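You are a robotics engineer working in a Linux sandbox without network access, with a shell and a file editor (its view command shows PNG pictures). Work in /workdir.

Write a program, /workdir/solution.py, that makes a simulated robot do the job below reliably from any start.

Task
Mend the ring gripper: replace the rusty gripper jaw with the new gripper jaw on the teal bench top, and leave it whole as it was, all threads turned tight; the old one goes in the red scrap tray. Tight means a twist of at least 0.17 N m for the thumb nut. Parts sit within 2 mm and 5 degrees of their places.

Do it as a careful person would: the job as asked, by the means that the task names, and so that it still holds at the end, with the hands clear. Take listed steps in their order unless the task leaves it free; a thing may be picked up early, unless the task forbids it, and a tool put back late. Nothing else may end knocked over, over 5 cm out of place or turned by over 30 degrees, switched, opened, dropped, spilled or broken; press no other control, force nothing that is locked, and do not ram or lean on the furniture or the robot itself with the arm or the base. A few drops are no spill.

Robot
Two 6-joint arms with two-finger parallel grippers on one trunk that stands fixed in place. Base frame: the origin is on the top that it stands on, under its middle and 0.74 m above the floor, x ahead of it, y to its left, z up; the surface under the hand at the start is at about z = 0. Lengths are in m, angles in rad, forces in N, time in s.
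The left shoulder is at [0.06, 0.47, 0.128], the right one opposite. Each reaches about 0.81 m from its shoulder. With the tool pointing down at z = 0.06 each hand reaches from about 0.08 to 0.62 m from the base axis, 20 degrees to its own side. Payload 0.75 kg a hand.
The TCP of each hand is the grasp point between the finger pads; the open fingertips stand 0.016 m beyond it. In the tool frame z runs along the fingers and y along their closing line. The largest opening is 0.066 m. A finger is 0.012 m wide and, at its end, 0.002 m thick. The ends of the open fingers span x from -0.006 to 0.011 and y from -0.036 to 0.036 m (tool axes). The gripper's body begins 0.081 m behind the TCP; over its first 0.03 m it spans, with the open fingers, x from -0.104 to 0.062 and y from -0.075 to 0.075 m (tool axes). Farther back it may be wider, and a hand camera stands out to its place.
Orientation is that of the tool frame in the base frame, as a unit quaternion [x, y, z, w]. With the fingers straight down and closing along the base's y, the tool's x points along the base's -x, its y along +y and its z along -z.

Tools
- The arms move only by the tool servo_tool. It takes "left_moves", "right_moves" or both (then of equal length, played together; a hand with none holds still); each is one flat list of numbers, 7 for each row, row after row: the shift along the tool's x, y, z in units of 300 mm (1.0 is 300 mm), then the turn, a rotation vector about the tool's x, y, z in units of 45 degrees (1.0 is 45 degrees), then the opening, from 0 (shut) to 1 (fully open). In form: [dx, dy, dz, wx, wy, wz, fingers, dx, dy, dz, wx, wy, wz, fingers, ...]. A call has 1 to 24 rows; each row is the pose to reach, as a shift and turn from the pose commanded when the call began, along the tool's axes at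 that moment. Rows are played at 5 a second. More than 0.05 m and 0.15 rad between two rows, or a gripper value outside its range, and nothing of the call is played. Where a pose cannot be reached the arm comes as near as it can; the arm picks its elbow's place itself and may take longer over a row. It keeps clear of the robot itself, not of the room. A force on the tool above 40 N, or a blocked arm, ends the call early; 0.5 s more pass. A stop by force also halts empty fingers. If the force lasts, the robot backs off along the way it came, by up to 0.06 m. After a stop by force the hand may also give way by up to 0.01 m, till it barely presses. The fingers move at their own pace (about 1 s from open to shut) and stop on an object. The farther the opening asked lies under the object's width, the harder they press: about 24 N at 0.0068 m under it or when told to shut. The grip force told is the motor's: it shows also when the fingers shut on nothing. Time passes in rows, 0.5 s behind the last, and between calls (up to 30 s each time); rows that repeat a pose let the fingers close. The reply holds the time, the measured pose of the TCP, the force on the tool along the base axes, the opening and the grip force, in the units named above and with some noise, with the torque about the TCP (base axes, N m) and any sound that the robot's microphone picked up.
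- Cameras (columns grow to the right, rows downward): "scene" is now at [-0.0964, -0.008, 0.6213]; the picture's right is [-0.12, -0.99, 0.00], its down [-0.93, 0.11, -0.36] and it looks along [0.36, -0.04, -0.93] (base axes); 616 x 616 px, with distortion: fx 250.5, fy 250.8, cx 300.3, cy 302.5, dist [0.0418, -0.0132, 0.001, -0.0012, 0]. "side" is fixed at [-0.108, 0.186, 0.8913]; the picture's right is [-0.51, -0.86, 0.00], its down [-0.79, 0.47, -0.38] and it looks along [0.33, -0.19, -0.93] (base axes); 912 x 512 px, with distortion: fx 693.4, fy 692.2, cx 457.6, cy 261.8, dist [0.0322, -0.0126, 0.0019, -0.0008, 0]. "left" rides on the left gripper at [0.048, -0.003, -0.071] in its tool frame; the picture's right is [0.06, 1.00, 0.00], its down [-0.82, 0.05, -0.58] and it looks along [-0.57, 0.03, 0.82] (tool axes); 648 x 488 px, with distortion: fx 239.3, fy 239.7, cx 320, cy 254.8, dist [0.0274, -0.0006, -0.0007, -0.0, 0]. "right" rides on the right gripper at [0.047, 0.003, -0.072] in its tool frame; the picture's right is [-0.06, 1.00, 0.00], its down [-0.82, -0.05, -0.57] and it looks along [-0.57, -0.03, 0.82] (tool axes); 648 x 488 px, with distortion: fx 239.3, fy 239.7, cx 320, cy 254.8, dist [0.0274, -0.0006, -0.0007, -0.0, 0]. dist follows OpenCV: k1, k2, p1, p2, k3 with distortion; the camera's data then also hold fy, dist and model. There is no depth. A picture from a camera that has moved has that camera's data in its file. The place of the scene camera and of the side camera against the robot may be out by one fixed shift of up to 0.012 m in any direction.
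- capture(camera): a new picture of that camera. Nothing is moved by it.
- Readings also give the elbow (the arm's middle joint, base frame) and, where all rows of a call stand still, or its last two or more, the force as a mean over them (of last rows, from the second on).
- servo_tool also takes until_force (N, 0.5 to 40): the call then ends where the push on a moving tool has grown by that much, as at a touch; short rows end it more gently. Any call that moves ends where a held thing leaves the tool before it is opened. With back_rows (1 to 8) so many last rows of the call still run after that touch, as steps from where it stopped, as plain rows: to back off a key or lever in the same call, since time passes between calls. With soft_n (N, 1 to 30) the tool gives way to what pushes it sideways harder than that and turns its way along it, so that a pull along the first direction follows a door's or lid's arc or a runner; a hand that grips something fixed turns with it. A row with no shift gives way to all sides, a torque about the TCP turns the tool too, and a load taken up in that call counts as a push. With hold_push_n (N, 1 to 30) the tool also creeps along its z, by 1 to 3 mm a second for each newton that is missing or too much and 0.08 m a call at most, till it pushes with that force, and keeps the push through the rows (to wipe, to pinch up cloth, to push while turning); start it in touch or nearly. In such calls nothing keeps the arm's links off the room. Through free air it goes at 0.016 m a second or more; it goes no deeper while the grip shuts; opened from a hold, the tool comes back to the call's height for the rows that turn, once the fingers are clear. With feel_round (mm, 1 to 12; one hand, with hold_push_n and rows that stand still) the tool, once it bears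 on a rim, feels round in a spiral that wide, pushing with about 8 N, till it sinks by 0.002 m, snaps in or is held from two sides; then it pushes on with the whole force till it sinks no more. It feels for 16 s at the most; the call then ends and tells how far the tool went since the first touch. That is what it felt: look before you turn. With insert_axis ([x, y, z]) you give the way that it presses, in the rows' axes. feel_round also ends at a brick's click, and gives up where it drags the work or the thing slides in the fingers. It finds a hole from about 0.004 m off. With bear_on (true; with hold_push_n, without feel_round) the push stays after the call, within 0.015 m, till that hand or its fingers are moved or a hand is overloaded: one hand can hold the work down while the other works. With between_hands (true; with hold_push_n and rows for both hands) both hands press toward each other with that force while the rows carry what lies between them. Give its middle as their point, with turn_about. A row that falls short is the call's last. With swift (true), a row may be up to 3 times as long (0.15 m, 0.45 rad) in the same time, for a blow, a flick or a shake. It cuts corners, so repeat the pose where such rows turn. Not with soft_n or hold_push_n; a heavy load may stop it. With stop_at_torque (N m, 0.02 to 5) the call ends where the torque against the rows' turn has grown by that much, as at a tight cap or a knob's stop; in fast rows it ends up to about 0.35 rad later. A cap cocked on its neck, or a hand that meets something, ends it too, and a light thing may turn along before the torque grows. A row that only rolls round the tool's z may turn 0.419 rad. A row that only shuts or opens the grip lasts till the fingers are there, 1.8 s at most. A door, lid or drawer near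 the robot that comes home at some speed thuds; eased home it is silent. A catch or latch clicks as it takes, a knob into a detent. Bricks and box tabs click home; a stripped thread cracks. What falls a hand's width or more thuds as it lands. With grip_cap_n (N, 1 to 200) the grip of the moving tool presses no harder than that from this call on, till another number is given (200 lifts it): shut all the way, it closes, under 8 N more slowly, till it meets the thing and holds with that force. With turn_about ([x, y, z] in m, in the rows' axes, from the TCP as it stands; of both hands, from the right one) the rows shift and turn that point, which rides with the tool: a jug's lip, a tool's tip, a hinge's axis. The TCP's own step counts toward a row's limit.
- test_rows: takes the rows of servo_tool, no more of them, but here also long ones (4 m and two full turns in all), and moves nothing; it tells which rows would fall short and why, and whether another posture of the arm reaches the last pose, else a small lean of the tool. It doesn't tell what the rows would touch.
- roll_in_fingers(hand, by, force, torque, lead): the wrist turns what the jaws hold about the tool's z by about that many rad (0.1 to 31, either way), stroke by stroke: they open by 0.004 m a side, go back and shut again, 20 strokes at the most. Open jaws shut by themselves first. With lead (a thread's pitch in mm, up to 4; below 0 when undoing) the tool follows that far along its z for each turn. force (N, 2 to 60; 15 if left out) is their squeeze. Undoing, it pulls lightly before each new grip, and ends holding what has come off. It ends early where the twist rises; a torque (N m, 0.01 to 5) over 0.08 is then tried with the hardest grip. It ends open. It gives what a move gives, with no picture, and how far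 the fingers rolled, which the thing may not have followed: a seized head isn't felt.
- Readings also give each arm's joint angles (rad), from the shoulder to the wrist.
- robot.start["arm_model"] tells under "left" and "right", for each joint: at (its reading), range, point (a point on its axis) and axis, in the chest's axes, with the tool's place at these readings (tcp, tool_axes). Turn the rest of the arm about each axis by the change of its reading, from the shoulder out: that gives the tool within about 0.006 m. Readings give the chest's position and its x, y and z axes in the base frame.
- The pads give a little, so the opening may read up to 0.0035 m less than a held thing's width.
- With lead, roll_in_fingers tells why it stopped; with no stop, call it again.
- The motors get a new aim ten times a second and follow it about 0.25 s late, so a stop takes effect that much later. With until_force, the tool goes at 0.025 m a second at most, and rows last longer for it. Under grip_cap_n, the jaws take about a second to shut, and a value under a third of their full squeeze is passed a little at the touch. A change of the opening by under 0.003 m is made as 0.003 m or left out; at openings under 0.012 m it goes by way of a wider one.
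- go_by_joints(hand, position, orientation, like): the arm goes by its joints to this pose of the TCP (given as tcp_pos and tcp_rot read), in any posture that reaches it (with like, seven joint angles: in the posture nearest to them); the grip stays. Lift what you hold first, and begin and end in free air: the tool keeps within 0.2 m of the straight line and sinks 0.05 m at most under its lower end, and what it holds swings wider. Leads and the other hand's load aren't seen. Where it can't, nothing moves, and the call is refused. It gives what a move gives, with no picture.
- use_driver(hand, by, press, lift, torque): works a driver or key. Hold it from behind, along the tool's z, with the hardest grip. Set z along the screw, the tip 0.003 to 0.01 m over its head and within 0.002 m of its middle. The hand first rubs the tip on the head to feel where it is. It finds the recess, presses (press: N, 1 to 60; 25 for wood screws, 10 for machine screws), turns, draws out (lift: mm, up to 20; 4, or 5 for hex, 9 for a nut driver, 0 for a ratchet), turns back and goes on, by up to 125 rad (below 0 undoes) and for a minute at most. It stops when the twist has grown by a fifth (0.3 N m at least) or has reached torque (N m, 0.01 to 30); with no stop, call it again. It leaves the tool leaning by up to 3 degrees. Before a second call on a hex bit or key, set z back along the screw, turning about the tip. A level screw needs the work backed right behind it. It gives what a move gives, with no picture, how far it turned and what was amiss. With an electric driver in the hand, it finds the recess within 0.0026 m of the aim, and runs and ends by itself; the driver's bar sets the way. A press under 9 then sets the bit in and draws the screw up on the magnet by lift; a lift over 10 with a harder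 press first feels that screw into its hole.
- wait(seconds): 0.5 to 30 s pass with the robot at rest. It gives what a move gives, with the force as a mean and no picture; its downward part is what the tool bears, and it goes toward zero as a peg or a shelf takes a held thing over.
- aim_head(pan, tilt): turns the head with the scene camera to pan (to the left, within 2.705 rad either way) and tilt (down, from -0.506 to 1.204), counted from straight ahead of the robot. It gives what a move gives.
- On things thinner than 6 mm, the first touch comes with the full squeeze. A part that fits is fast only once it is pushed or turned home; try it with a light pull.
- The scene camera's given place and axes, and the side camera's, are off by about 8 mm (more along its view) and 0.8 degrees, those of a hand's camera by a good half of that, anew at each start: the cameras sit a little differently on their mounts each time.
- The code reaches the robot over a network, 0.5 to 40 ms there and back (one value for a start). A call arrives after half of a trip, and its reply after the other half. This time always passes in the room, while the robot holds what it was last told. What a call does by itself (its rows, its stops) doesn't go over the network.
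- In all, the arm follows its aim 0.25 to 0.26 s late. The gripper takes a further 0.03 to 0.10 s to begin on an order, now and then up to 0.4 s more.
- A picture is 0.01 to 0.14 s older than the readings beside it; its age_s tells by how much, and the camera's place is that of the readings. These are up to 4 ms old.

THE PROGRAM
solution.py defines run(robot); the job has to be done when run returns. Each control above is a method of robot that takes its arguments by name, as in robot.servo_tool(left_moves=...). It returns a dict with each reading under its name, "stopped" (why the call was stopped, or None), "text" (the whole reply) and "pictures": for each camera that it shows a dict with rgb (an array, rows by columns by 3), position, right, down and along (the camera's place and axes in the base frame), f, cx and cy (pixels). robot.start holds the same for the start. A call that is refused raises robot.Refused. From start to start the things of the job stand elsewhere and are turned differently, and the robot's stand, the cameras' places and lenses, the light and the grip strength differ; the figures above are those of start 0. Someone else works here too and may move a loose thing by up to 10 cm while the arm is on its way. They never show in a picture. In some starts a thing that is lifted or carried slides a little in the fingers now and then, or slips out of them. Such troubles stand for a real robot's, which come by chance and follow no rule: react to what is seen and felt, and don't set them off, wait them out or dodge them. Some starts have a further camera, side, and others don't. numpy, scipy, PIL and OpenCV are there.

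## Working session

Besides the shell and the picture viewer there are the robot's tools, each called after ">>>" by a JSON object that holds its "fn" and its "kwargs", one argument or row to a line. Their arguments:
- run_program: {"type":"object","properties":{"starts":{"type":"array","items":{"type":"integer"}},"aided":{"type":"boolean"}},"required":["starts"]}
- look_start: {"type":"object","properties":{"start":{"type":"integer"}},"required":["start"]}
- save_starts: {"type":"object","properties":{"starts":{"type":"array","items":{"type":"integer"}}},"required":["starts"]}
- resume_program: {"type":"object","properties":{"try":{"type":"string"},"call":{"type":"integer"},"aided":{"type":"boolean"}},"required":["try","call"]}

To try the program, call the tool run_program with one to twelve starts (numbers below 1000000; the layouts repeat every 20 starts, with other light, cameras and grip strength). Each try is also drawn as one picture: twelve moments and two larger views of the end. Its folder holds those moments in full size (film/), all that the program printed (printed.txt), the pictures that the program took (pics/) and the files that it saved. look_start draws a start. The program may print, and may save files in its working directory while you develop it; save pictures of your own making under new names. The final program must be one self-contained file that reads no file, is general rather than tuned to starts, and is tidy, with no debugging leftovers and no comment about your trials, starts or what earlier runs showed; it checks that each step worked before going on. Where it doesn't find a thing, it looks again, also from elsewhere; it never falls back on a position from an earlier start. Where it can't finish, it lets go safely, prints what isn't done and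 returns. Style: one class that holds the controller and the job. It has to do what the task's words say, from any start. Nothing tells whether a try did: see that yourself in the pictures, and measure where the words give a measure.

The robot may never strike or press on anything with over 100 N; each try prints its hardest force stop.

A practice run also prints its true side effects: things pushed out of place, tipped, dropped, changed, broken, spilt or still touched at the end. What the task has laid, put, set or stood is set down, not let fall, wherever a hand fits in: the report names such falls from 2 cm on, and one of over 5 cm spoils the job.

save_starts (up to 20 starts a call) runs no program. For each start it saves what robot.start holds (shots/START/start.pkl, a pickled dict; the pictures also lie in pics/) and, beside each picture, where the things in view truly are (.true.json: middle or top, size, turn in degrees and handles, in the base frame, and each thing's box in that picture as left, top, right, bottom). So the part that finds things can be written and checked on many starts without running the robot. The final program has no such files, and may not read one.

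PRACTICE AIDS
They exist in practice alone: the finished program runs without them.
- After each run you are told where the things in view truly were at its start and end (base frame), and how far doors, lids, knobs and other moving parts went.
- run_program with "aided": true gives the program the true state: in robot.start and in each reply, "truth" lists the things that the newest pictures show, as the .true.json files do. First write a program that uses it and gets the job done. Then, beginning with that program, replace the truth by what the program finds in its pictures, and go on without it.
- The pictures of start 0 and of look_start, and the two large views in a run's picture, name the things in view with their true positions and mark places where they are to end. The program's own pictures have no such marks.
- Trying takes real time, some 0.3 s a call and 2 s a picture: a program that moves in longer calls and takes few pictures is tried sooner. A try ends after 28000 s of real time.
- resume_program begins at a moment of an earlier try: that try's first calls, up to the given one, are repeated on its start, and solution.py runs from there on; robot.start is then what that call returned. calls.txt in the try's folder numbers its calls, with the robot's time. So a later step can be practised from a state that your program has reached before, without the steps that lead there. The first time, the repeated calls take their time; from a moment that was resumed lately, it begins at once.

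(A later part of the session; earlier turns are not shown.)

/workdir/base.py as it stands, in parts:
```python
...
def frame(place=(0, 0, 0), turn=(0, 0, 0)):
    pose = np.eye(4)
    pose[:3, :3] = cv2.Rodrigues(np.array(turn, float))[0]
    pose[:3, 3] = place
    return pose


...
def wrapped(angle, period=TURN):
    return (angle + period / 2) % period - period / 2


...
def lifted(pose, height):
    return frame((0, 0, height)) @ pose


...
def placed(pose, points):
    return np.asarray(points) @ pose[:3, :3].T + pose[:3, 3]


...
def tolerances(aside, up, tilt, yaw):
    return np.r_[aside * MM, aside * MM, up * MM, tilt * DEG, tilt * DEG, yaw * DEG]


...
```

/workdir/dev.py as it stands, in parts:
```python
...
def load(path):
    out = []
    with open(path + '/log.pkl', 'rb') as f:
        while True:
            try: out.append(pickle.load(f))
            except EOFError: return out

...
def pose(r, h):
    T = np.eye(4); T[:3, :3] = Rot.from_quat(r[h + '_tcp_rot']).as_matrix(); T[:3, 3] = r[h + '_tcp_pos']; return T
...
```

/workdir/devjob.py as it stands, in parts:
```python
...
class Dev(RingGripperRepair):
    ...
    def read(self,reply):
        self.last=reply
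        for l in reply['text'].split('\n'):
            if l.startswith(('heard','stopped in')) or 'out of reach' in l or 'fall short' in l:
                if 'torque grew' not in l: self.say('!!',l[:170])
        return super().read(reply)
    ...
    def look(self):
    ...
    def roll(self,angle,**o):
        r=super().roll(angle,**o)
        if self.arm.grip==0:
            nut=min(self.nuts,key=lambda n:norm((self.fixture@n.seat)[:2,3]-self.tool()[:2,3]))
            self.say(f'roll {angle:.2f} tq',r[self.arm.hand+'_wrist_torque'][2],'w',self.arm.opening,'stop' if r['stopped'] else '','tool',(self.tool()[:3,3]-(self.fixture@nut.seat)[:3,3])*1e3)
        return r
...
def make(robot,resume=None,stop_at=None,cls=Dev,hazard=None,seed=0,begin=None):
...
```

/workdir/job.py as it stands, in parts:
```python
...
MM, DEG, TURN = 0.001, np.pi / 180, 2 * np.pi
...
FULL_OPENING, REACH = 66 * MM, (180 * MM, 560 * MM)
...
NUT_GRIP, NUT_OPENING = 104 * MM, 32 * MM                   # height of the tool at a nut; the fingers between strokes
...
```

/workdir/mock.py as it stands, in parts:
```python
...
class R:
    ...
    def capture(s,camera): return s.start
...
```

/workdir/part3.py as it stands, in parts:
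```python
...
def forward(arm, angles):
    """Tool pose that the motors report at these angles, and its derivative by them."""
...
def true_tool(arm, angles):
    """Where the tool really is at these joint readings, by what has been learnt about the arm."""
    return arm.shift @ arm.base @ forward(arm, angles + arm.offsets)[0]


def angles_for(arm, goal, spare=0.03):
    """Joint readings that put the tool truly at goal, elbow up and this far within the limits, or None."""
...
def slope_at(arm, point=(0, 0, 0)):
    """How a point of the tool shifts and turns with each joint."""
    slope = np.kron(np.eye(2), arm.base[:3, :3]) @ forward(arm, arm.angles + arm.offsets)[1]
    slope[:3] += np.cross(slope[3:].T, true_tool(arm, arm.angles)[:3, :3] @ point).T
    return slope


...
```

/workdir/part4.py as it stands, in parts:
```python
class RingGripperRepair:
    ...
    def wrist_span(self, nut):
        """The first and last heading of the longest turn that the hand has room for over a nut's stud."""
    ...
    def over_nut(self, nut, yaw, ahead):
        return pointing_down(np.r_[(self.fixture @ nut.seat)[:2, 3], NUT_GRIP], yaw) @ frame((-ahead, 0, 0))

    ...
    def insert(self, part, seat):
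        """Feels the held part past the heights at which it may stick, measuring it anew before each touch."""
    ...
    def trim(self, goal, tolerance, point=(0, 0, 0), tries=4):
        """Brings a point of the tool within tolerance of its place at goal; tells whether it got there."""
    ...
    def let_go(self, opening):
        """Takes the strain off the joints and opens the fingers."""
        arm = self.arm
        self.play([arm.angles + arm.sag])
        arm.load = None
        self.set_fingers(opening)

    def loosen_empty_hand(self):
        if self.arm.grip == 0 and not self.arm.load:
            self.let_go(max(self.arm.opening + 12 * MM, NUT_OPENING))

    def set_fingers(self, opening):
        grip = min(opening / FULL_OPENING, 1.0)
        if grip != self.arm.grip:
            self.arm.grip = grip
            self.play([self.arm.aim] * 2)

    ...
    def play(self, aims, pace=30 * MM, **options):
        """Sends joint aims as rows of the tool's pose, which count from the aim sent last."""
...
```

```bash
cd /workdir && cat > tq.py <<'E'
import sys,numpy as np
from dev import load
np.set_printoptions(suppress=True,precision=1,linewidth=200)
run,a0,a1=sys.argv[1],int(sys.argv[2]),int(sys.argv[3]);n=0
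for kind,a,b,c in load('runs/'+run):
    if kind=='mark': continue
    n+=kind!='start'
    if a0<=n<=a1:
        if kind!='servo_tool': print(n,kind,[(t['centre'],t['yaw']) for t in b.get('truth') or [] if 'nut' in t['name']]);continue
        h='left' if 'left_moves' in a else 'right';m=np.array(a[h+'_moves']).reshape(-1,7)
        print(n,b['time_s'],h[0],len(m),'roll %.2f g%.2f'%(m[-1,5]*np.pi/4,m[-1,6]),'w',b[h+'_width'],'G',b[h+'_gripper_force'],'F',b[h+'_contact_force'],'T',b[h+'_wrist_torque'],'q6 %.3f'%b[h+'_joint angles'][6],'STOP' if b['stopped'] else '')
    if n>a1: break
E
python tq.py 029_start107 925 975
```

```text
925 1161.9 l 1 roll -0.01 g0.00 w 0.0209 G 21.4 F [-3.2, 9.7, -2.4] T [-0.4, -0.14, -0.05] q6 -2.869 
926 1163.1 l 2 roll 0.00 g0.48 w 0.0319 G 0.2 F [-1.7, 7.9, -3.6] T [-0.34, -0.11, -0.04] q6 -2.864 
927 1166.6 l 15 roll 0.54 g0.48 w 0.0319 G 0.1 F [-0.1, -1.4, -0.7] T [0.23, 0.01, -0.01] q6 2.876 
928 1167.3 l 1 roll -0.01 g0.48 w 0.0319 G 0.1 F [2.0, -6.0, 1.6] T [0.29, 0.19, 0.0] q6 2.896 
929 1168.5 l 2 roll 0.00 g0.00 w 0.0209 G 21.0 F [1.3, -3.2, 0.0] T [0.2, 0.03, 0.02] q6 2.899 
930 1170.5 l 5 roll 1.70 g0.00 w 0.0209 G 20.5 F [0.9, -2.7, 1.3] T [-0.13, 0.07, 0.07] q6 1.208 
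931 1171.2 l 1 roll -0.01 g0.00 w 0.0209 G 21.5 F [-1.4, 6.9, -7.5] T [-0.39, -0.13, -0.04] q6 1.210 
932 1172.4 l 2 roll -0.00 g0.48 w 0.0319 G 0.0 F [-1.8, 4.9, -3.2] T [-0.28, -0.16, -0.01] q6 1.210 
933 1173.9 l 5 roll -1.68 g0.48 w 0.0319 G 0.0 F [2.0, -6.5, 2.4] T [0.29, 0.0, -0.03] q6 2.876 
934 1174.6 l 1 roll -0.01 g0.48 w 0.0319 G 0.2 F [0.5, -3.2, 0.2] T [0.16, 0.13, -0.02] q6 2.901 
935 1175.8 l 2 roll 0.00 g0.00 w 0.0209 G 21.2 F [-0.1, -0.2, -1.5] T [-0.03, -0.07, 0.01] q6 2.902 
936 1177.7 l 5 roll 1.70 g0.00 w 0.0209 G 20.7 F [1.9, -5.9, 0.3] T [0.14, 0.1, 0.17] q6 1.227 
937 1178.4 l 1 roll -0.03 g0.00 w 0.0209 G 20.9 F [0.3, -0.6, 0.2] T [-0.15, -0.09, -0.13] q6 1.223 
938 1179.5 l 2 roll -0.00 g0.48 w 0.0319 G 0.0 F [0.5, -0.5, -2.1] T [-0.22, -0.14, -0.01] q6 1.230 
939 1181.1 l 5 roll -1.65 g0.48 w 0.0319 G 0.1 F [1.7, -2.4, -0.1] T [0.05, 0.07, 0.0] q6 2.873 
940 1182.2 l 2 roll -0.00 g0.00 w 0.0209 G 21.3 F [-1.2, 5.0, 0.0] T [-0.37, -0.16, 0.01] q6 2.882 
941 1183.3 l 5 roll 1.70 g0.00 w 0.0209 G 21.2 F [1.4, -3.4, 1.7] T [-0.03, 0.06, -0.14] q6 2.512 STOP
942 1184.0 l 1 roll -0.00 g0.00 w 0.0209 G 21.0 F [5.6, -19.2, 3.4] T [0.31, 0.16, -0.12] q6 2.520 
943 1185.2 l 2 roll -0.00 g0.48 w 0.0319 G 0.0 F [2.5, -10.2, 0.0] T [-0.28, -0.04, -0.04] q6 2.524 
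944 1186.9 l 6 roll 2.32 g0.48 w 0.0319 G 0.2 F [0.9, -2.9, -0.8] T [-0.15, -0.1, -0.04] q6 0.218 
945 1187.6 l 1 roll 0.01 g0.48 w 0.0319 G 0.0 F [-4.1, 13.1, -1.8] T [0.17, -0.04, 0.0] q6 0.206 
946 1188.4 l 1 roll -0.00 g0.48 w 0.0319 G 0.0 F [-4.3, 12.9, -0.2] T [0.38, 0.07, -0.03] q6 0.202 
947 1189.1 l 1 roll -0.01 g0.48 w 0.0319 G 0.2 F [-5.7, 14.2, -3.1] T [-0.32, -0.21, -0.02] q6 0.206 
948 1190.2 l 2 roll 0.00 g0.00 w 0.0207 G 20.7 F [-1.7, 6.5, 3.0] T [-0.08, 0.04, 0.0] q6 0.206 
949 1191.0 l 1 roll 0.40 g0.00 w 0.0213 G 21.2 F [-1.2, 3.3, 4.1] T [0.39, 0.08, 0.07] q6 -0.176 
950 1191.7 l 1 roll -0.02 g0.00 w 0.0209 G 20.7 F [1.4, -8.8, -1.5] T [0.05, -0.06, -0.07] q6 -0.185 
951 1192.8 l 2 roll 0.00 g0.48 w 0.0319 G 0.0 F [1.6, -4.4, -0.6] T [-0.35, -0.01, -0.01] q6 -0.175 
952 1193.6 l 1 roll -0.38 g0.48 w 0.0319 G 0.1 F [2.5, -9.2, 1.0] T [-0.11, -0.04, 0.0] q6 0.190 
953 1194.7 l 2 roll -0.00 g0.00 w 0.0209 G 21.1 F [2.7, -8.3, 1.2] T [0.33, 0.04, -0.03] q6 0.199 
954 1195.4 l 1 roll 0.40 g0.00 w 0.0213 G 20.9 F [2.9, -12.4, 3.8] T [0.06, 0.13, 0.12] q6 -0.180 
955 1196.2 l 1 roll -0.03 g0.00 w 0.0209 G 21.2 F [1.1, -6.8, -0.6] T [-0.3, -0.01, -0.14] q6 -0.183 
956 1197.3 l 2 roll 0.00 g0.48 w 0.0319 G 0.0 F [0.5, -4.5, -0.6] T [-0.36, -0.02, -0.01] q6 -0.171 
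957 1198.0 l 1 roll -0.38 g0.48 w 0.0319 G 0.0 F [2.6, -9.3, 1.9] T [-0.09, 0.06, 0.01] q6 0.195 
958 1198.8 l 1 roll -0.00 g0.48 w 0.0319 G 0.1 F [3.2, -9.5, 2.5] T [0.4, 0.02, -0.02] q6 0.206 
959 1199.9 l 2 roll 0.00 g0.00 w 0.0207 G 20.6 F [1.3, -3.5, -0.1] T [0.09, 0.06, 0.0] q6 0.206 
960 1200.6 l 1 roll 0.40 g0.00 w 0.0213 G 20.5 F [1.9, -8.6, 2.9] T [0.33, 0.09, 0.09] q6 -0.175 
961 1201.4 l 1 roll -0.02 g0.00 w 0.0211 G 21.1 F [0.5, -6.9, 0.6] T [-0.09, -0.08, -0.07] q6 -0.180 
962 1202.5 l 2 roll 0.00 g0.48 w 0.0321 G 0.0 F [1.4, -4.7, -0.1] T [-0.33, -0.03, 0.0] q6 -0.178 
963 1203.2 l 1 roll -0.38 g0.48 w 0.0321 G 0.1 F [1.0, -4.1, -1.2] T [-0.15, -0.01, -0.05] q6 0.197 
964 1204.0 l 1 roll -0.00 g0.48 w 0.0321 G 0.0 F [-0.5, 2.0, -0.9] T [0.28, 0.12, 0.01] q6 0.208 
965 1204.7 l 1 roll 0.01 g0.48 w 0.0321 G 0.2 F [2.4, -6.1, 1.6] T [0.32, 0.22, 0.04] q6 0.211 
966 1205.4 l 1 roll 0.01 g0.48 w 0.0321 G 0.1 F [0.1, -1.2, 0.0] T [0.21, 0.17, 0.01] q6 0.211 
967 1206.6 l 2 roll 0.00 g0.00 w 0.0207 G 20.8 F [3.1, -7.7, 2.5] T [0.41, 0.02, 0.07] q6 0.206 
968 1207.3 l 1 roll 0.40 g0.00 w 0.0213 G 20.8 F [0.8, -7.0, 1.3] T [0.26, 0.03, 0.05] q6 -0.178 
969 1208.0 l 1 roll -0.02 g0.00 w 0.0209 G 20.8 F [2.7, -9.4, 2.3] T [0.34, 0.03, -0.09] q6 -0.188 
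970 1209.2 l 2 roll 0.00 g0.48 w 0.0319 G 0.0 F [1.8, -8.0, 1.0] T [0.03, 0.03, -0.04] q6 -0.183 
971 1209.9 l 1 roll -0.39 g0.48 w 0.0319 G 0.0 F [1.1, -3.0, -0.2] T [-0.18, 0.0, 0.02] q6 0.202 
972 1210.6 l 1 roll -0.00 g0.48 w 0.0319 G 0.0 F [0.7, -4.1, 0.6] T [-0.14, 0.04, 0.04] q6 0.209 
973 1211.4 l 1 roll 0.00 g0.48 w 0.0319 G 0.1 F [3.5, -10.2, 2.0] T [0.32, 0.17, -0.01] q6 0.216 
974 1212.5 l 2 roll -0.00 g0.00 w 0.0207 G 21.3 F [3.0, -6.7, 0.5] T [0.28, 0.23, 0.0] q6 0.216 
975 1213.2 l 1 roll 0.40 g0.00 w 0.0213 G 20.9 F [-2.1, 3.0, -0.6] T [-0.3, -0.12, 0.06] q6 -0.168 
```

```bash
cd /workdir && for d in runs/025_start* runs/029_start*; do echo -n "$(basename $d): "; awk '/> tighten/{if(n)printf "%.2f ",s/n; s=0;n=0} /roll -0.40 tq/{s+=$6;n++} END{if(n)printf "%.2f",s/n}' $d/trace.txt | cut -c1-100; echo; done | grep -v '^$'
```

```text
025_start10: 0.19 0.23 0.17
025_start15: 0.20 0.09 0.12 0.10 0.11 0.12 0.11 0.12 0.13 0.17
025_start17: 0.28 0.30 0.25
025_start18: 0.20 0.23 0.29
025_start20: 0.23 0.21 0.16
025_start21: 0.12 0.17 0.18
025_start26: 0.27 0.25 0.23
025_start27: 0.28
025_start32: 0.24 0.24 0.25
025_start33: 0.31 0.32 0.23
025_start34: 0.18 0.22 0.22
025_start8: 0.17 0.23 0.19
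029_start100: 0.23 0.18 0.31
029_start101: 0.30 0.16 0.28
029_start102: 0.26 0.20 0.17
029_start103: 
029_start104: 0.27 0.19 0.19
029_start105: 0.20 0.21 0.22
029_start106: 0.22 0.22 0.18
029_start107: 0.14 0.08 0.08 0.07 0.08 0.07 0.09 0.07 0.08 0.08 0.09 0.05 0.07 0.07 0.06 0.09 0.07 0.05 0.08 0.07 
029_start108: 0.24 0.26 0.20
029_start109: 0.16 0.32 0.27
029_start110: 
029_start111: 0.34 0.18 0.32
```

```bash
cd /workdir && ls runs/029_start107 | head -30 | tr '\n' ' '; cat > ny.py <<'E'
import sys,numpy as np,pickle,glob,os
def it(run):
    with open(run+'/log.pkl','rb') as f:
        while True:
            try: yield pickle.load(f)
            except EOFError: return
for run in sys.argv[1:]:
    first=None;last={};G=[];tq={}
    for kind,a,b,c in it(run):
        if kind=='mark': continue
        T=[t for t in b.get('truth') or [] if 'nut' in t['name']]
        if first is None: first=T
        if kind=='servo_tool':
            for h in('left','right'):
                if h+'_moves' in a and a[h+'_moves'][-1]==0 and .020<b[h+'_width']<.022: G.append(b[h+'_gripper_force'])
        if kind=='capture':
            for t in T:
                for i,f in enumerate(first):
                    if np.hypot(*(np.array(t['centre'])-f['centre'])[:2])<.004: last[i]=t
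    print(os.path.basename(run),'G %.0f'%np.median(G or [0]),[(f['yaw'],last[i]['yaw'] if i in last else None,round((last[i]['centre'][2]-f['centre'][2])*1e3,1) if i in last else None) for i,f in enumerate(first)],flush=True)
E
python ny.py runs/029_start10[0124-9] runs/029_start111 runs/025_start{15,21,8,10}
```

```text
calls.txt ck_0.pkl ck_11.pkl ck_186.pkl ck_276.pkl ck_307.pkl ck_342.pkl ck_345.pkl ck_389.pkl ck_442.pkl ck_4861.pkl ck_4983.pkl ck_4985.pkl ck_499.pkl ck_596.pkl ck_848.pkl ck_96.pkl cks.txt film film.png log.pkl pics printed.txt solution.py trace.txt 029_start100 G 33 [(-90.0, 64.0, 0.0), (-90.0, 58.0, 0.0), (-90.0, 29.0, 0.0)]
029_start101 G 33 [(-90.0, 60.0, 0.0), (-90.0, 22.0, 0.0), (-90.0, 27.0, 0.0)]
029_start102 G 33 [(-90.0, -11.0, 0.0), (-90.0, -34.0, 0.0), (-90.0, 42.0, 0.0)]
029_start104 G 33 [(-90.0, 21.0, 0.0), (-90.0, 74.0, 0.0), (-90.0, 56.0, 0.0)]
029_start105 G 24 [(-90.0, 85.0, 0.0), (-90.0, 83.0, 0.0), (-90.0, 78.0, 0.0)]
029_start106 G 29 [(-90.0, 49.0, 0.0), (-90.0, 58.0, 0.0), (-90.0, 13.0, 0.0)]
029_start107 G 21 [(-90.0, 125.0, 0.0), (-90.0, 173.0, 0.0), (-90.0, 28.0, 0.0)]
029_start108 G 33 [(-90.0, 32.0, 0.0), (-90.0, -33.0, 0.0), (-90.0, -49.0, 0.0)]
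029_start109 G 33 [(-90.0, 38.0, 0.0), (-90.0, 62.0, 0.0), (-90.0, 85.0, 0.0)]
029_start111 G 33 [(-90.0, 78.0, 0.0), (-90.0, 74.0, 0.0), (-90.0, 32.0, 0.0)]
025_start15 G 22 [(-90.0, 78.0, 0.0), (-90.0, 64.0, 0.0), (-90.0, 27.0, 0.0)]
025_start21 G 27 [(-90.0, 74.0, 0.0), (-90.0, 32.0, 0.0), (-90.0, 30.0, 0.0)]
025_start8 G 23 [(-90.0, 139.0, 0.0), (-90.0, 33.0, 0.0), (-90.0, -92.0, 0.0)]
025_start10 G 23 [(-90.0, -54.0, 0.0), (-90.0, 79.0, 0.0), (-90.0, 66.0, 0.0)]
```

```bash
cd /workdir && python - <<'E'
import pickle,numpy as np
n=0
with open('runs/029_start107/log.pkl','rb') as f:
    while True:
        try: kind,a,b,c=pickle.load(f)
        except EOFError: break
        if kind=='mark': continue
        n+=kind!='start'
        if kind=='capture' and n>840:
            print(n,[(t['centre'],t['yaw']) for t in b['truth'] if 'nut' in t['name'] and abs(t['centre'][1]-.008)<.01])
E
grep -n "tighten thumb nut 2" runs/029_start107/trace.txt | tail -1; tail -120 runs/029_start107/trace.txt | grep "roll" | sed 's/  */ /g' | head -24
```

```text
845 []
848 []
852 []
858 []
861 []
873 [([0.211, 0.008, 0.092], 26.0)]
878 [([0.211, 0.008, 0.092], 26.0)]
884 [([0.211, 0.008, 0.092], 26.0)]
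892 [([0.211, 0.007, 0.092], 28.0)]
896 [([0.211, 0.007, 0.092], 28.0)]
1351 [([0.211, 0.008, 0.086], 33.0)]
1355 [([0.211, 0.008, 0.086], 33.0)]
1755 [([0.211, 0.008, 0.086], 32.0)]
1760 [([0.211, 0.008, 0.086], 32.0)]
2154 [([0.211, 0.008, 0.086], 32.0)]
2158 [([0.211, 0.008, 0.086], 32.0)]
2563 [([0.211, 0.008, 0.086], 33.0)]
2568 [([0.211, 0.008, 0.086], 33.0)]
2957 [([0.211, 0.008, 0.086], 33.0)]
2962 [([0.211, 0.008, 0.086], 33.0)]
3366 [([0.211, 0.008, 0.086], 33.0)]
3370 [([0.211, 0.008, 0.086], 33.0)]
3777 [([0.211, 0.008, 0.086], 33.0)]
3782 [([0.211, 0.008, 0.086], 33.0)]
4165 [([0.211, 0.008, 0.086], 33.0)]
4169 [([0.211, 0.008, 0.086], 33.0)]
4575 [([0.211, 0.008, 0.086], 34.0)]
4579 [([0.211, 0.008, 0.086], 34.0)]
4858 [([0.211, 0.008, 0.086], 28.0)]
4861 [([0.211, 0.008, 0.086], 28.0)]
4865 [([0.211, 0.008, 0.086], 28.0)]
4871 [([0.211, 0.008, 0.086], 28.0)]
4875 [([0.211, 0.008, 0.086], 28.0)]
4879 [([0.29, 0.007, 0.124], 119.0), ([0.211, 0.008, 0.086], 28.0)]
4883 [([0.289, 0.006, 0.096], 120.0), ([0.211, 0.008, 0.086], 28.0)]
4889 [([0.289, 0.007, 0.093], 116.0), ([0.211, 0.008, 0.086], 28.0)]
4893 [([0.289, 0.007, 0.096], 116.0), ([0.211, 0.008, 0.086], 28.0)]
4898 [([0.289, 0.007, 0.092], 115.0), ([0.211, 0.008, 0.086], 28.0)]
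4980 [([0.289, 0.007, 0.086], 125.0), ([0.211, 0.008, 0.086], 28.0)]
4983 [([0.289, 0.007, 0.086], 125.0), ([0.211, 0.008, 0.086], 28.0)]
4985 [([0.289, 0.007, 0.086], 125.0), ([0.211, 0.008, 0.086], 28.0)]
1616:4813 4863.8  > tighten thumb nut 2 4.974
4765 4817.1 roll -1.70 tq -0.06 w 0.0209 stop tool [-0.2 0.6 34.9]
4771 4823.6 roll -0.40 tq 0.1 w 0.0211 tool [-0. -3.1 35. ]
4778 4829.9 roll -0.40 tq 0.05 w 0.0211 tool [-0.2 -2.6 35.1]
4785 4835.8 roll -0.40 tq 0.08 w 0.0211 tool [-0. -3.3 35.9]
4790 4840.6 roll -0.40 tq 0.09 w 0.0211 tool [-0. -3.7 35.6]
4796 4845.8 roll -0.40 tq 0.03 w 0.0211 tool [-0.4 -1.9 35.8]
4802 4851.1 roll -0.40 tq 0.07 w 0.0211 tool [-0.2 -4. 35.5]
4811 4861.8 roll -1.70 tq -0.01 w 0.0 stop tool [-17.8 2.5 35.6]
4820 4870.0 roll -0.40 tq 0.1 w 0.0213 tool [-0. -2.6 31.7]
4826 4875.4 roll -0.40 tq 0.12 w 0.0213 tool [ 0.3 -3.8 37.3]
4832 4880.9 roll -0.40 tq 0.11 w 0.0213 tool [-0.1 -2.1 35.3]
4837 4885.4 roll -0.40 tq 0.16 w 0.0213 tool [-0. -2.3 36.5]
4843 4890.6 roll -0.40 tq 0.13 w 0.0213 tool [ 0.4 -4.5 36.3]
4852 4898.3 roll -0.40 tq 0.15 w 0.0213 tool [ 0.4 -5.3 38.2]
4899 4945.5 roll -5.76 tq -0.01 w 0.0209 tool [-0.1 0.7 34.5]
4906 4958.2 roll -5.76 tq 0.01 w 0.0207 tool [-0.8 1. 34.4]
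4911 4968.4 roll -5.76 tq 0.05 w 0.0209 tool [ 0.2 0.5 35.7]
4917 4980.0 roll -5.76 tq 0.02 w 0.0211 tool [ 0.1 0.6 35.4]
4922 4990.1 roll -5.76 tq 0.07 w 0.0209 tool [ 0.1 0.7 35.2]
4927 5000.8 roll -5.76 tq 0.03 w 0.0207 tool [-0.4 0.8 34.5]
4932 5010.2 roll -4.84 tq -0.15 w 0.0198 stop tool [ 2.6 5.9 35. ]
4941 5018.2 roll -0.40 tq 0.15 w 0.0213 tool [ 1.7 -4.5 36. ]
4949 5024.9 roll -0.40 tq 0.14 w 0.0213 tool [ 0.7 -2.5 36.3]
4956 5031.1 roll -0.40 tq 0.13 w 0.0211 tool [ 0.5 -2.5 35. ]
```

```bash
cd /workdir && cat > tx.py <<'E'
from devjob import *
def setup(robot,run='029_start107',ck=848,i=1):
    j=make(robot,resume=(run,ck));j.skip_until=None
    j.read(robot.start)
    nut=j.nuts[i];nut.state='threaded';nut.pose=j.fixture@nut.seat
    for a in j.arms: a.load=None
    j.arm=min(j.arms,key=lambda a:norm(true_tool(a,a.angles)[:2,3]-nut.pose[:2,3]))
    a=j.arm;a.aim=a.angles+a.sag;a.grip=a.opening/FULL_OPENING
    j.look();return j,nut
def yaw_now(j,nut):
    r=j.robot.capture(camera=j.arm.hand);c=j.centre+(nut.pose[:3,3]-j.fixture[:3,3])
    T=[t for t in r['truth'] if 'nut' in t['name']]
    return min(T,key=lambda t:norm(np.array(t['centre'])[:2]-c[:2]))['yaw'] if T else None
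def grip_at(j,nut,yaw,ahead,dz=0,tx=0,ty=0,side=0):
    arm=j.arm;tool=j.over_nut(nut,yaw,ahead*MM)
    tool=lifted(tool,dz*MM)@frame((0,side*MM,0))@frame((0,0,8*MM))@frame(turn=(tx*DEG,ty*DEG,0))@frame((0,0,-8*MM))
    angles=angles_for(arm,tool)
    j.roll((angles[5]-arm.angles[5])*np.sign(slope_at(arm)[5,5]))
    j.trim(tool,tolerances(.9,1.8,1.2,4));j.set_fingers(0)
def trial(j,nut,label,yaw=4.974,n=3,stroke=.4,loosen=.6,opts={},**k):
    k.setdefault('ahead',3)
    for _ in range(3):
        grip_at(j,nut,yaw-.3,3);j.roll(loosen);j.let_go(NUT_OPENING)
        y0=yaw_now(j,nut)
        if j.base_yaw is None or wrapped(y0-j.base_yaw,360)>18: break
    grip_at(j,nut,yaw+.3,1);j.roll(-np.radians(max(wrapped(y0-(j.base_yaw or y0),360)-14,1)));j.let_go(NUT_OPENING)
    out=[yaw_now(j,nut)];tq=[]
    for i in range(n):
        grip_at(j,nut,yaw+stroke/2,**k)
        r=j.roll(-stroke,**opts);tq.append((r[j.arm.hand+'_wrist_torque'][2],r[j.arm.hand+'_width']))
        j.let_go(NUT_OPENING);out.append(yaw_now(j,nut))
    print(label,k,'loosened',y0,'yaws',out,'tq',tq,flush=True)
E
cat > solution.py <<'E'
from tx import *
def run(robot):
    j,nut=setup(robot)
    print('yaw',yaw_now(j,nut),'span',np.degrees(j.wrist_span(nut)))
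    j.base_yaw=33
    for lab,k in [('base',{}),('ahead',dict(ahead=1)),('ahead',dict(ahead=5)),('low',dict(dz=-3)),('high',dict(dz=3)),('high',dict(dz=6)),
        ('ty',dict(ty=3)),('ty',dict(ty=-3)),('tx',dict(tx=3)),('tx',dict(tx=-3)),('side',dict(side=2)),('side',dict(side=-2)),
        ('yaw',dict(yaw=3.4)),('yaw',dict(yaw=6.5)),('long',dict(stroke=.8)),('long',dict(stroke=1.2)),('short',dict(stroke=.2)),('base',{})]:
        try: trial(j,nut,lab+str(k.get('yaw',''))+str(k.get('stroke','')),**k)
        except Exception as e: print(lab,k,repr(e));j.loosen_empty_hand()
E
```

```text
(no output)
```

>>> {"fn": "resume_program", "kwargs": {
  "try": "029_start107",
  "call": 943,
  "aided": true
}}

```text
start 107: the program crashed; ended at 1185 s after 0 calls; force stops 0; side effects: none; picture: runs/030_start107/film.png
truly, at the start (base frame, m): gripper jaw middle [0.324, 0.161, 0.024], turned -156.0 degrees; gripper jaw middle [0.272, 0.043, 0.066], turned 30.0 degrees; gripper jaw middle [0.228, 0.043, 0.066], turned 150.0 degrees; jaw cover middle [0.25, 0.03, 0.072], turned -90.0 degrees; guard ring middle [0.25, 0.03, 0.075], turned -90.0 degrees; thumb nut middle [0.289, 0.008, 0.086], turned -90.0 degrees; thumb nut middle [0.25, 0.075, 0.086], turned -90.0 degrees; thumb nut middle [0.211, 0.008, 0.086], turned -90.0 degrees; rusty gripper jaw middle [0.25, 0.005, 0.066], turned -90.0 degrees; red scrap tray top [0.147, -0.201, 0.004], turned -96.0 degrees; leaflet middle [0.503, 0.026, 0.133], turned -90.0 degrees; scrap tray middle [0.147, -0.201, 0.015], turned -96.0 degrees
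truly, at the end (base frame, m): gripper jaw middle [0.25, 0.004, 0.066], turned -89.0 degrees; gripper jaw middle [0.272, 0.043, 0.066], turned 30.0 degrees; gripper jaw middle [0.228, 0.043, 0.066], turned 150.0 degrees; jaw cover middle [0.25, 0.03, 0.072], turned -90.0 degrees; guard ring middle [0.25, 0.029, 0.075], turned -90.0 degrees; thumb nut middle [0.199, 0.16, 0.017], turned 4.0 degrees; thumb nut middle [0.25, 0.075, 0.086], turned 171.0 degrees; thumb nut middle [0.211, 0.008, 0.086], turned 33.0 degrees; rusty gripper jaw middle [0.146, -0.202, 0.028], turned 0.0 degrees; red scrap tray top [0.147, -0.201, 0.004], turned -96.0 degrees; scrap tray middle [0.147, -0.201, 0.015], turned -96.0 degrees; leaflet middle [0.503, 0.026, 0.133], turned -90.0 degrees
Traceback (most recent call last):
  File "solution.py", line 1, in <module>
    from tx import *
ModuleNotFoundError: No module named 'tx'
```

```bash
cd /workdir && cat runs/029_start107/solution.py; sed -i '1i import sys; sys.path.insert(0,"/workdir")' solution.py; head -3 solution.py
```

```text
import sys; sys.path.insert(0,'/workdir')
from devjob import go
def run(robot): go(robot,hazard=110,seed=1)
import sys; sys.path.insert(0,"/workdir")
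from tx import *
def run(robot):
```

>>> {"fn": "resume_program", "kwargs": {
  "try": "029_start107",
  "call": 943,
  "aided": true
}}

```text
start 107: the program ran to its end; ended at 1770 s after 752 calls; force stops 0; side effects: none; picture: runs/031_start107/film.png
truly, at the start (base frame, m): gripper jaw middle [0.324, 0.161, 0.024], turned -156.0 degrees; gripper jaw middle [0.272, 0.043, 0.066], turned 30.0 degrees; gripper jaw middle [0.228, 0.043, 0.066], turned 150.0 degrees; jaw cover middle [0.25, 0.03, 0.072], turned -90.0 degrees; guard ring middle [0.25, 0.03, 0.075], turned -90.0 degrees; thumb nut middle [0.289, 0.008, 0.086], turned -90.0 degrees; thumb nut middle [0.25, 0.075, 0.086], turned -90.0 degrees; thumb nut middle [0.211, 0.008, 0.086], turned -90.0 degrees; rusty gripper jaw middle [0.25, 0.005, 0.066], turned -90.0 degrees; red scrap tray top [0.147, -0.201, 0.004], turned -96.0 degrees; leaflet middle [0.503, 0.026, 0.133], turned -90.0 degrees; scrap tray middle [0.147, -0.201, 0.015], turned -96.0 degrees
truly, at the end (base frame, m): gripper jaw middle [0.25, 0.004, 0.066], turned -89.0 degrees; gripper jaw middle [0.272, 0.043, 0.066], turned 30.0 degrees; gripper jaw middle [0.228, 0.043, 0.066], turned 150.0 degrees; jaw cover middle [0.25, 0.03, 0.072], turned -90.0 degrees; guard ring middle [0.25, 0.029, 0.075], turned -90.0 degrees; thumb nut middle [0.199, 0.16, 0.017], turned 4.0 degrees; thumb nut middle [0.25, 0.075, 0.086], turned 171.0 degrees; thumb nut middle [0.211, 0.008, 0.086], turned 38.0 degrees; rusty gripper jaw middle [0.146, -0.202, 0.028], turned 0.0 degrees; red scrap tray top [0.147, -0.201, 0.004], turned -96.0 degrees; scrap tray middle [0.147, -0.201, 0.015], turned -96.0 degrees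; leaflet middle [0.503, 0.026, 0.133], turned -90.0 degrees
yaw 33.0 span [120. 450.]
base {'ahead': 3} loosened 33.0 yaws [33.0, 33.0, 33.0, 33.0] tq [(0.06, 0.0213), (0.08, 0.0213), (0.06, 0.0213)]
ahead {'ahead': 1} loosened 34.0 yaws [34.0, 34.0, 33.0, 33.0] tq [(0.1, 0.0213), (0.21, 0.0209), (0.03, 0.0213)]
ahead {'ahead': 5} loosened 34.0 yaws [34.0, 34.0, 34.0, 34.0] tq [(0.03, 0.0211), (0.02, 0.0211), (0.05, 0.0213)]
low {'dz': -3, 'ahead': 3} loosened 34.0 yaws [34.0, 34.0, 34.0, 34.0] tq [(0.08, 0.0211), (0.02, 0.0211), (0.08, 0.0211)]
high {'dz': 3, 'ahead': 3} loosened 35.0 yaws [35.0, 35.0, 35.0, 35.0] tq [(0.1, 0.0211), (0.07, 0.0213), (0.06, 0.0211)]
high {'dz': 6, 'ahead': 3} loosened 64.0 yaws [47.0, 40.0, 38.0, 38.0] tq [(0.13, 0.0211), (0.1, 0.0211), (0.1, 0.0211)]
ty {'ty': 3, 'ahead': 3} loosened 67.0 yaws [47.0, 41.0, 38.0, 38.0] tq [(0.12, 0.0211), (0.11, 0.0211), (0.07, 0.0211)]
ty {'ty': -3, 'ahead': 3} loosened 67.0 yaws [48.0, 41.0, 37.0, 37.0] tq [(0.09, 0.0211), (0.16, 0.0211), (0.09, 0.0211)]
tx {'tx': 3, 'ahead': 3} loosened 67.0 yaws [48.0, 41.0, 38.0, 38.0] tq [(0.12, 0.0211), (0.09, 0.0211), (0.06, 0.0211)]
tx {'tx': -3, 'ahead': 3} loosened 67.0 yaws [48.0, 41.0, 38.0, 38.0] tq [(0.11, 0.0209), (0.07, 0.0211), (0.06, 0.0213)]
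side {'side': 2, 'ahead': 3} loosened 68.0 yaws [48.0, 41.0, 38.0, 38.0] tq [(0.1, 0.0211), (0.09, 0.0211), (0.09, 0.0211)]
side {'side': -2, 'ahead': 3} loosened 67.0 yaws [47.0, 40.0, 38.0, 38.0] tq [(0.09, 0.0211), (0.09, 0.0211), (0.1, 0.0211)]
yaw3.4 {'ahead': 3} loosened 67.0 yaws [48.0, 41.0, 38.0, 38.0] tq [(0.16, 0.0211), (0.08, 0.0211), (0.16, 0.0211)]
yaw6.5 {'ahead': 3} loosened 64.0 yaws [48.0, 40.0, 38.0, 38.0] tq [(0.17, 0.0209), (0.15, 0.0209), (0.11, 0.0209)]
long0.8 {'ahead': 3} loosened 68.0 yaws [47.0, 37.0, 37.0, 36.0] tq [(0.13, 0.0209), (0.14, 0.0209), (0.17, 0.0209)]
long1.2 {'ahead': 3} loosened 66.0 yaws [48.0, 37.0, 37.0, 36.0] tq [(0.16, 0.0211), (0.14, 0.0211), (0.14, 0.0211)]
short0.2 {'ahead': 3} loosened 66.0 yaws [48.0, 43.0, 41.0, 41.0] tq [(0.1, 0.0209), (0.07, 0.0211), (0.12, 0.0211)]
base {'ahead': 3} loosened 71.0 yaws [47.0, 40.0, 38.0, 38.0] tq [(0.15, 0.0211), (0.12, 0.0211), (0.11, 0.0211)]
```

```bash
cd /workdir && cat >> tx.py <<'E'

def reset(j,nut,yaw=4.974,to=50):
    y=yaw_now(j,nut)
    for i in range(14):
        if wrapped(y-to,360)>3: break
        grip_at(j,nut,yaw-.5,(1,3,2)[i%3],dz=(0,3,6,0)[i%4]);j.roll(1.0);j.let_go(NUT_OPENING);y=yaw_now(j,nut)
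    grip_at(j,nut,yaw+.3,1);j.roll(-np.radians(max(wrapped(y-to,360),1)));j.let_go(NUT_OPENING)
    return i,yaw_now(j,nut)
def trial2(j,nut,label,yaw=4.974,n=3,stroke=.4,row=.401,opts={},to=50,**k):
    k.setdefault('ahead',3)
    i,y0=reset(j,nut,to=to);out=[y0];tq=[];arm=j.arm
    for _ in range(n):
        grip_at(j,nut,yaw+stroke/2,**k)
        count=int(np.ceil(stroke/row));step=np.eye(6)[5]*-stroke*np.sign(slope_at(arm)[5,5])
        t0=j.last['time_s']
        r=j.play([arm.aim+step*(c+1)/count for c in range(count)],**opts)
        off=placed(inv(j.tool()),nut.pose[:3,3])[:2]*1e3
        tq.append((r[arm.hand+'_wrist_torque'][2],r[arm.hand+'_width'],round(r['time_s']-t0,2),off.round(1).tolist()))
        j.let_go(NUT_OPENING);out.append(yaw_now(j,nut))
    print(label,'stroke',stroke,k,'loosen tries',i,'yaws',out,'tq',tq,flush=True)
def curve(j,nut,yaw=4.974,to=75,steps=16):
    reset(j,nut,to=to);grip_at(j,nut,yaw+.5,1)
    for _ in range(steps):
        r=j.roll(-.055);T=[r[j.arm.hand+'_wrist_torque'][2]]
        print('curve',yaw_now(j,nut),T,r[j.arm.hand+'_joint angles'][6],flush=True)
    j.let_go(NUT_OPENING)
E
cat > solution.py <<'E'
import sys; sys.path.insert(0,"/workdir")
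from tx import *
def run(robot):
    j,nut=setup(robot)
    curve(j,nut)
    for lab,k in [('a',dict(ahead=1,stroke=.4)),('a',dict(ahead=1,stroke=.8)),('a',dict(ahead=1,stroke=1.2)),('a',dict(ahead=1,stroke=1.6)),
        ('a',dict(ahead=0,stroke=.8)),('a',dict(ahead=2,stroke=1.6)),('a',dict(ahead=3,stroke=1.6)),('a',dict(ahead=5,stroke=1.6)),
        ('slow',dict(ahead=1,stroke=1.2,row=.2)),('slow',dict(ahead=1,stroke=1.2,row=.1)),
        ('swift',dict(ahead=1,stroke=.89,row=.446,opts=dict(swift=True))),('swift',dict(ahead=1,stroke=1.2,row=1.21,opts=dict(swift=True))),
        ('low',dict(ahead=1,stroke=1.2,dz=-3)),('high',dict(ahead=1,stroke=1.2,dz=4)),('high',dict(ahead=1,stroke=1.2,dz=8))]:
        try: trial2(j,nut,lab,**k)
        except Exception as e: print(lab,k,repr(e));j.loosen_empty_hand()
E
```

```text
(no output)
```

>>> {"fn": "resume_program", "kwargs": {
  "try": "029_start107",
  "call": 943,
  "aided": true
}}

```text
start 107: the program ran to its end; ended at 1882 s after 842 calls; force stops 0; side effects: none; picture: runs/032_start107/film.png
truly, at the start (base frame, m): gripper jaw middle [0.324, 0.161, 0.024], turned -156.0 degrees; gripper jaw middle [0.272, 0.043, 0.066], turned 30.0 degrees; gripper jaw middle [0.228, 0.043, 0.066], turned 150.0 degrees; jaw cover middle [0.25, 0.03, 0.072], turned -90.0 degrees; guard ring middle [0.25, 0.03, 0.075], turned -90.0 degrees; thumb nut middle [0.289, 0.008, 0.086], turned -90.0 degrees; thumb nut middle [0.25, 0.075, 0.086], turned -90.0 degrees; thumb nut middle [0.211, 0.008, 0.086], turned -90.0 degrees; rusty gripper jaw middle [0.25, 0.005, 0.066], turned -90.0 degrees; red scrap tray top [0.147, -0.201, 0.004], turned -96.0 degrees; leaflet middle [0.503, 0.026, 0.133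], turned -90.0 degrees; scrap tray middle [0.147, -0.201, 0.015], turned -96.0 degrees
truly, at the end (base frame, m): gripper jaw middle [0.25, 0.004, 0.066], turned -89.0 degrees; gripper jaw middle [0.272, 0.043, 0.066], turned 30.0 degrees; gripper jaw middle [0.228, 0.043, 0.066], turned 150.0 degrees; jaw cover middle [0.25, 0.03, 0.072], turned -90.0 degrees; guard ring middle [0.25, 0.029, 0.075], turned -90.0 degrees; thumb nut middle [0.199, 0.16, 0.017], turned 4.0 degrees; thumb nut middle [0.25, 0.075, 0.086], turned 171.0 degrees; thumb nut middle [0.211, 0.008, 0.086], turned 36.0 degrees; rusty gripper jaw middle [0.146, -0.202, 0.028], turned 0.0 degrees; red scrap tray top [0.147, -0.201, 0.004], turned -96.0 degrees; scrap tray middle [0.147, -0.201, 0.015], turned -96.0 degrees; leaflet middle [0.503, 0.026, 0.133], turned -90.0 degrees
, 0.1]), (0.1, 0.0211, 0.7, [-0.7, 0.1])]
a stroke 0.8 {'ahead': 1} loosen tries 1 yaws [50.0, 37.0, 37.0, 31.0] tq [(0.16, 0.0209, 1.0, [0.4, 0.3]), (0.16, 0.0209, 1.0, [0.2, 0.4]), (0.07, 0.0209, 1.1, [-3.2, 0.4])]
a stroke 1.2 {'ahead': 1} loosen tries 10 yaws [51.0, 37.0, 36.0, 36.0] tq [(0.13, 0.0211, 1.1, [0.4, 0.4]), (0.17, 0.0211, 1.1, [1.4, 0.4]), (0.11, 0.0209, 1.1, [1.2, 0.4])]
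a stroke 1.6 {'ahead': 1} loosen tries 1 yaws [51.0, 37.0, 36.0, 36.0] tq [(0.15, 0.0213, 1.3, [1.1, 0.1]), (0.1, 0.0213, 1.3, [0.3, 0.1]), (0.18, 0.0213, 1.4, [2.4, -0.1])]
a stroke 0.8 {'ahead': 0} loosen tries 1 yaws [50.0, 37.0, 30.0, 30.0] tq [(0.1, 0.0209, 0.9, [0.2, 0.0]), (0.11, 0.0209, 1.0, [-2.4, -0.2]), (0.11, 0.0211, 0.9, [0.6, 0.4])]
a stroke 1.6 {'ahead': 2} loosen tries 10 yaws [50.0, 37.0, 37.0, 36.0] tq [(0.15, 0.0213, 1.3, [1.5, 0.4]), (0.11, 0.0213, 1.3, [1.1, 0.4]), (0.17, 0.0213, 1.3, [4.0, 0.2])]
a stroke 1.6 {'ahead': 3} loosen tries 1 yaws [51.0, 37.0, 36.0, 36.0] tq [(0.13, 0.0213, 1.3, [4.6, -0.2]), (0.17, 0.0213, 1.4, [1.5, 0.3]), (0.15, 0.0213, 1.3, [5.2, 0.1])]
a stroke 1.6 {'ahead': 5} loosen tries 1 yaws [50.0, 36.0, 36.0, 36.0] tq [(0.12, 0.0213, 1.3, [4.2, 0.5]), (0.17, 0.0211, 1.4, [5.6, 0.2]), (0.14, 0.0213, 1.3, [4.3, 0.3])]
slow stroke 1.2 {'ahead': 1} loosen tries 1 yaws [49.0, 37.0, 37.0, 37.0] tq [(0.15, 0.0209, 1.8, [2.2, -0.0]), (0.15, 0.0209, 1.8, [1.5, 0.2]), (0.17, 0.0209, 1.7, [0.7, 0.0])]
slow stroke 1.2 {'ahead': 1} loosen tries 1 yaws [50.0, 38.0, 37.0, 37.0] tq [(0.17, 0.0209, 2.9, [-0.1, 0.3]), (0.13, 0.0209, 2.9, [2.0, -0.0]), (0.13, 0.0209, 2.9, [0.3, -0.2])]
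swift stroke 0.89 {'ahead': 1} loosen tries 1 yaws [50.0, 37.0, 37.0, 36.0] tq [(0.09, 0.0209, 0.9, [1.9, -0.1]), (0.1, 0.0209, 0.9, [1.0, -0.0]), (0.08, 0.0209, 0.9, [1.1, -0.3])]
swift {'ahead': 1, 'stroke': 1.2, 'row': 1.21, 'opts': {'swift': True}} Refused('row 1 steps farther than a row can; nothing moved')
low stroke 1.2 {'ahead': 1, 'dz': -3} loosen tries 1 yaws [52.0, 37.0, 37.0, 36.0] tq [(0.16, 0.0209, 1.1, [1.4, 0.1]), (0.15, 0.0209, 1.2, [0.6, -0.0]), (0.19, 0.0209, 1.3, [0.8, 0.2])]
high stroke 1.2 {'ahead': 1, 'dz': 4} loosen tries 1 yaws [50.0, 32.0, 32.0, 32.0] tq [(0.16, 0.0189, 1.2, [-8.0, 0.7]), (0.06, 0.0209, 1.2, [0.8, 0.2]), (0.07, 0.0209, 1.1, [0.4, 0.0])]
high stroke 1.2 {'ahead': 1, 'dz': 8} loosen tries 10 yaws [50.0, 36.0, 36.0, 36.0] tq [(0.12, 0.0211, 1.1, [1.8, 0.5]), (0.15, 0.0209, 1.1, [-1.5, 0.4]), (0.11, 0.0211, 1.2, [-0.1, 0.5])]
```

```bash
cd /workdir && head -20 runs/032_start107/printed.txt | cut -c1-220
```

```text
curve 72.0 [0.04] 0.452
curve 69.0 [0.06] 0.396
curve 66.0 [0.03] 0.34
curve 63.0 [0.08] 0.288
curve 60.0 [0.03] 0.232
curve 57.0 [0.07] 0.182
curve 54.0 [0.06] 0.126
curve 51.0 [0.01] 0.068
curve 48.0 [0.03] 0.01
curve 45.0 [0.03] -0.04
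curve 43.0 [0.1] -0.089
curve 42.0 [0.06] -0.145
curve 41.0 [0.16] -0.202
curve 39.0 [0.21] -0.248
curve 39.0 [0.23] -0.305
curve 39.0 [0.16] -0.365
a stroke 0.4 {'ahead': 1} loosen tries 1 yaws [50.0, 41.0, 38.0, 38.0] tq [(0.12, 0.0209, 1.0, [0.5, 0.1]), (0.06, 0.0211, 0.7, [-0.4, 0.1]), (0.1, 0.0211, 0.7, [-0.7, 0.1])]
a stroke 0.8 {'ahead': 1} loosen tries 1 yaws [50.0, 37.0, 37.0, 31.0] tq [(0.16, 0.0209, 1.0, [0.4, 0.3]), (0.16, 0.0209, 1.0, [0.2, 0.4]), (0.07, 0.0209, 1.1, [-3.2, 0.4])]
a stroke 1.2 {'ahead': 1} loosen tries 10 yaws [51.0, 37.0, 36.0, 36.0] tq [(0.13, 0.0211, 1.1, [0.4, 0.4]), (0.17, 0.0211, 1.1, [1.4, 0.4]), (0.11, 0.0209, 1.1, [1.2, 0.4])]
a stroke 1.6 {'ahead': 1} loosen tries 1 yaws [51.0, 37.0, 36.0, 36.0] tq [(0.15, 0.0213, 1.3, [1.1, 0.1]), (0.1, 0.0213, 1.3, [0.3, 0.1]), (0.18, 0.0213, 1.4, [2.4, -0.1])]
```

```bash
cd /workdir && cat >> tx.py <<'E'

def steps(j,n,size=-.055):
    out=[]
    for _ in range(n):
        r=j.roll(size);h=j.arm.hand;z=forward(j.arm,j.arm.angles)[0][:3,2]
        out.append(-np.dot(r[h+'_wrist_torque'],z))
    return np.array(out)
def ramp(j,nut,X,row=.05,total=1.0,yaw=4.974,to=56):
    i,y0=reset(j,nut,to=to);arm=j.arm;grip_at(j,nut,yaw+.5,3)
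    count=int(total/row);step=np.eye(6)[5]*-total*np.sign(slope_at(arm)[5,5]);q=arm.angles[5]
    r=j.play([arm.aim+step*(c+1)/count for c in range(count)],stop_at_torque=X)
    print('ramp',X,row,'from',y0,'to',yaw_now(j,nut),'turned %.0f'%np.degrees(arm.angles[5]-q),r['stopped'],r[arm.hand+'_wrist_torque'][2],flush=True)
    j.let_go(NUT_OPENING)
E
cat > solution.py <<'E'
import sys; sys.path.insert(0,"/workdir")
from tx import *
def run(robot):
    j,nut=setup(robot);np.set_printoptions(precision=2)
    grip_at(j,nut,5.5,3);j.let_go(NUT_OPENING)
    for size in (-.055,-.03,-.1):
        j.roll(.8);s=steps(j,14,size);print('free',size,s[2:].mean().round(3),s,flush=True)
    for size in (-.055,-.03,-.1):
        grip_at(j,nut,5.5,3);s=steps(j,14,size);print('slip',size,s[2:].mean().round(3),s,yaw_now(j,nut),flush=True);j.let_go(NUT_OPENING)
    reset(j,nut,to=100);grip_at(j,nut,5.5,3);s=steps(j,12);print('running',s[2:].mean().round(3),s,yaw_now(j,nut),flush=True);j.let_go(NUT_OPENING)
    for X in (.06,.1,.13,.15,.17,.19,.22):
        ramp(j,nut,X)
    for X in (.15,.17,.19,.22,.25):
        ramp(j,nut,X,row=.33)
    for X in (.17,.3):
        reset(j,nut,to=70);grip_at(j,nut,4.974,3)
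        r=j.robot.roll_in_fingers(hand=j.arm.hand,by=3,torque=X,lead=1);j.read(r);j.arm.aim=j.arm.angles+j.arm.sag;j.arm.grip=.45
        print('rif',X,yaw_now(j,nut),r['stopped'],[l for l in r['text'].split('\n') if not l.startswith(('left_','right_','chest','head'))],flush=True)
E
```

```text
(no output)
```

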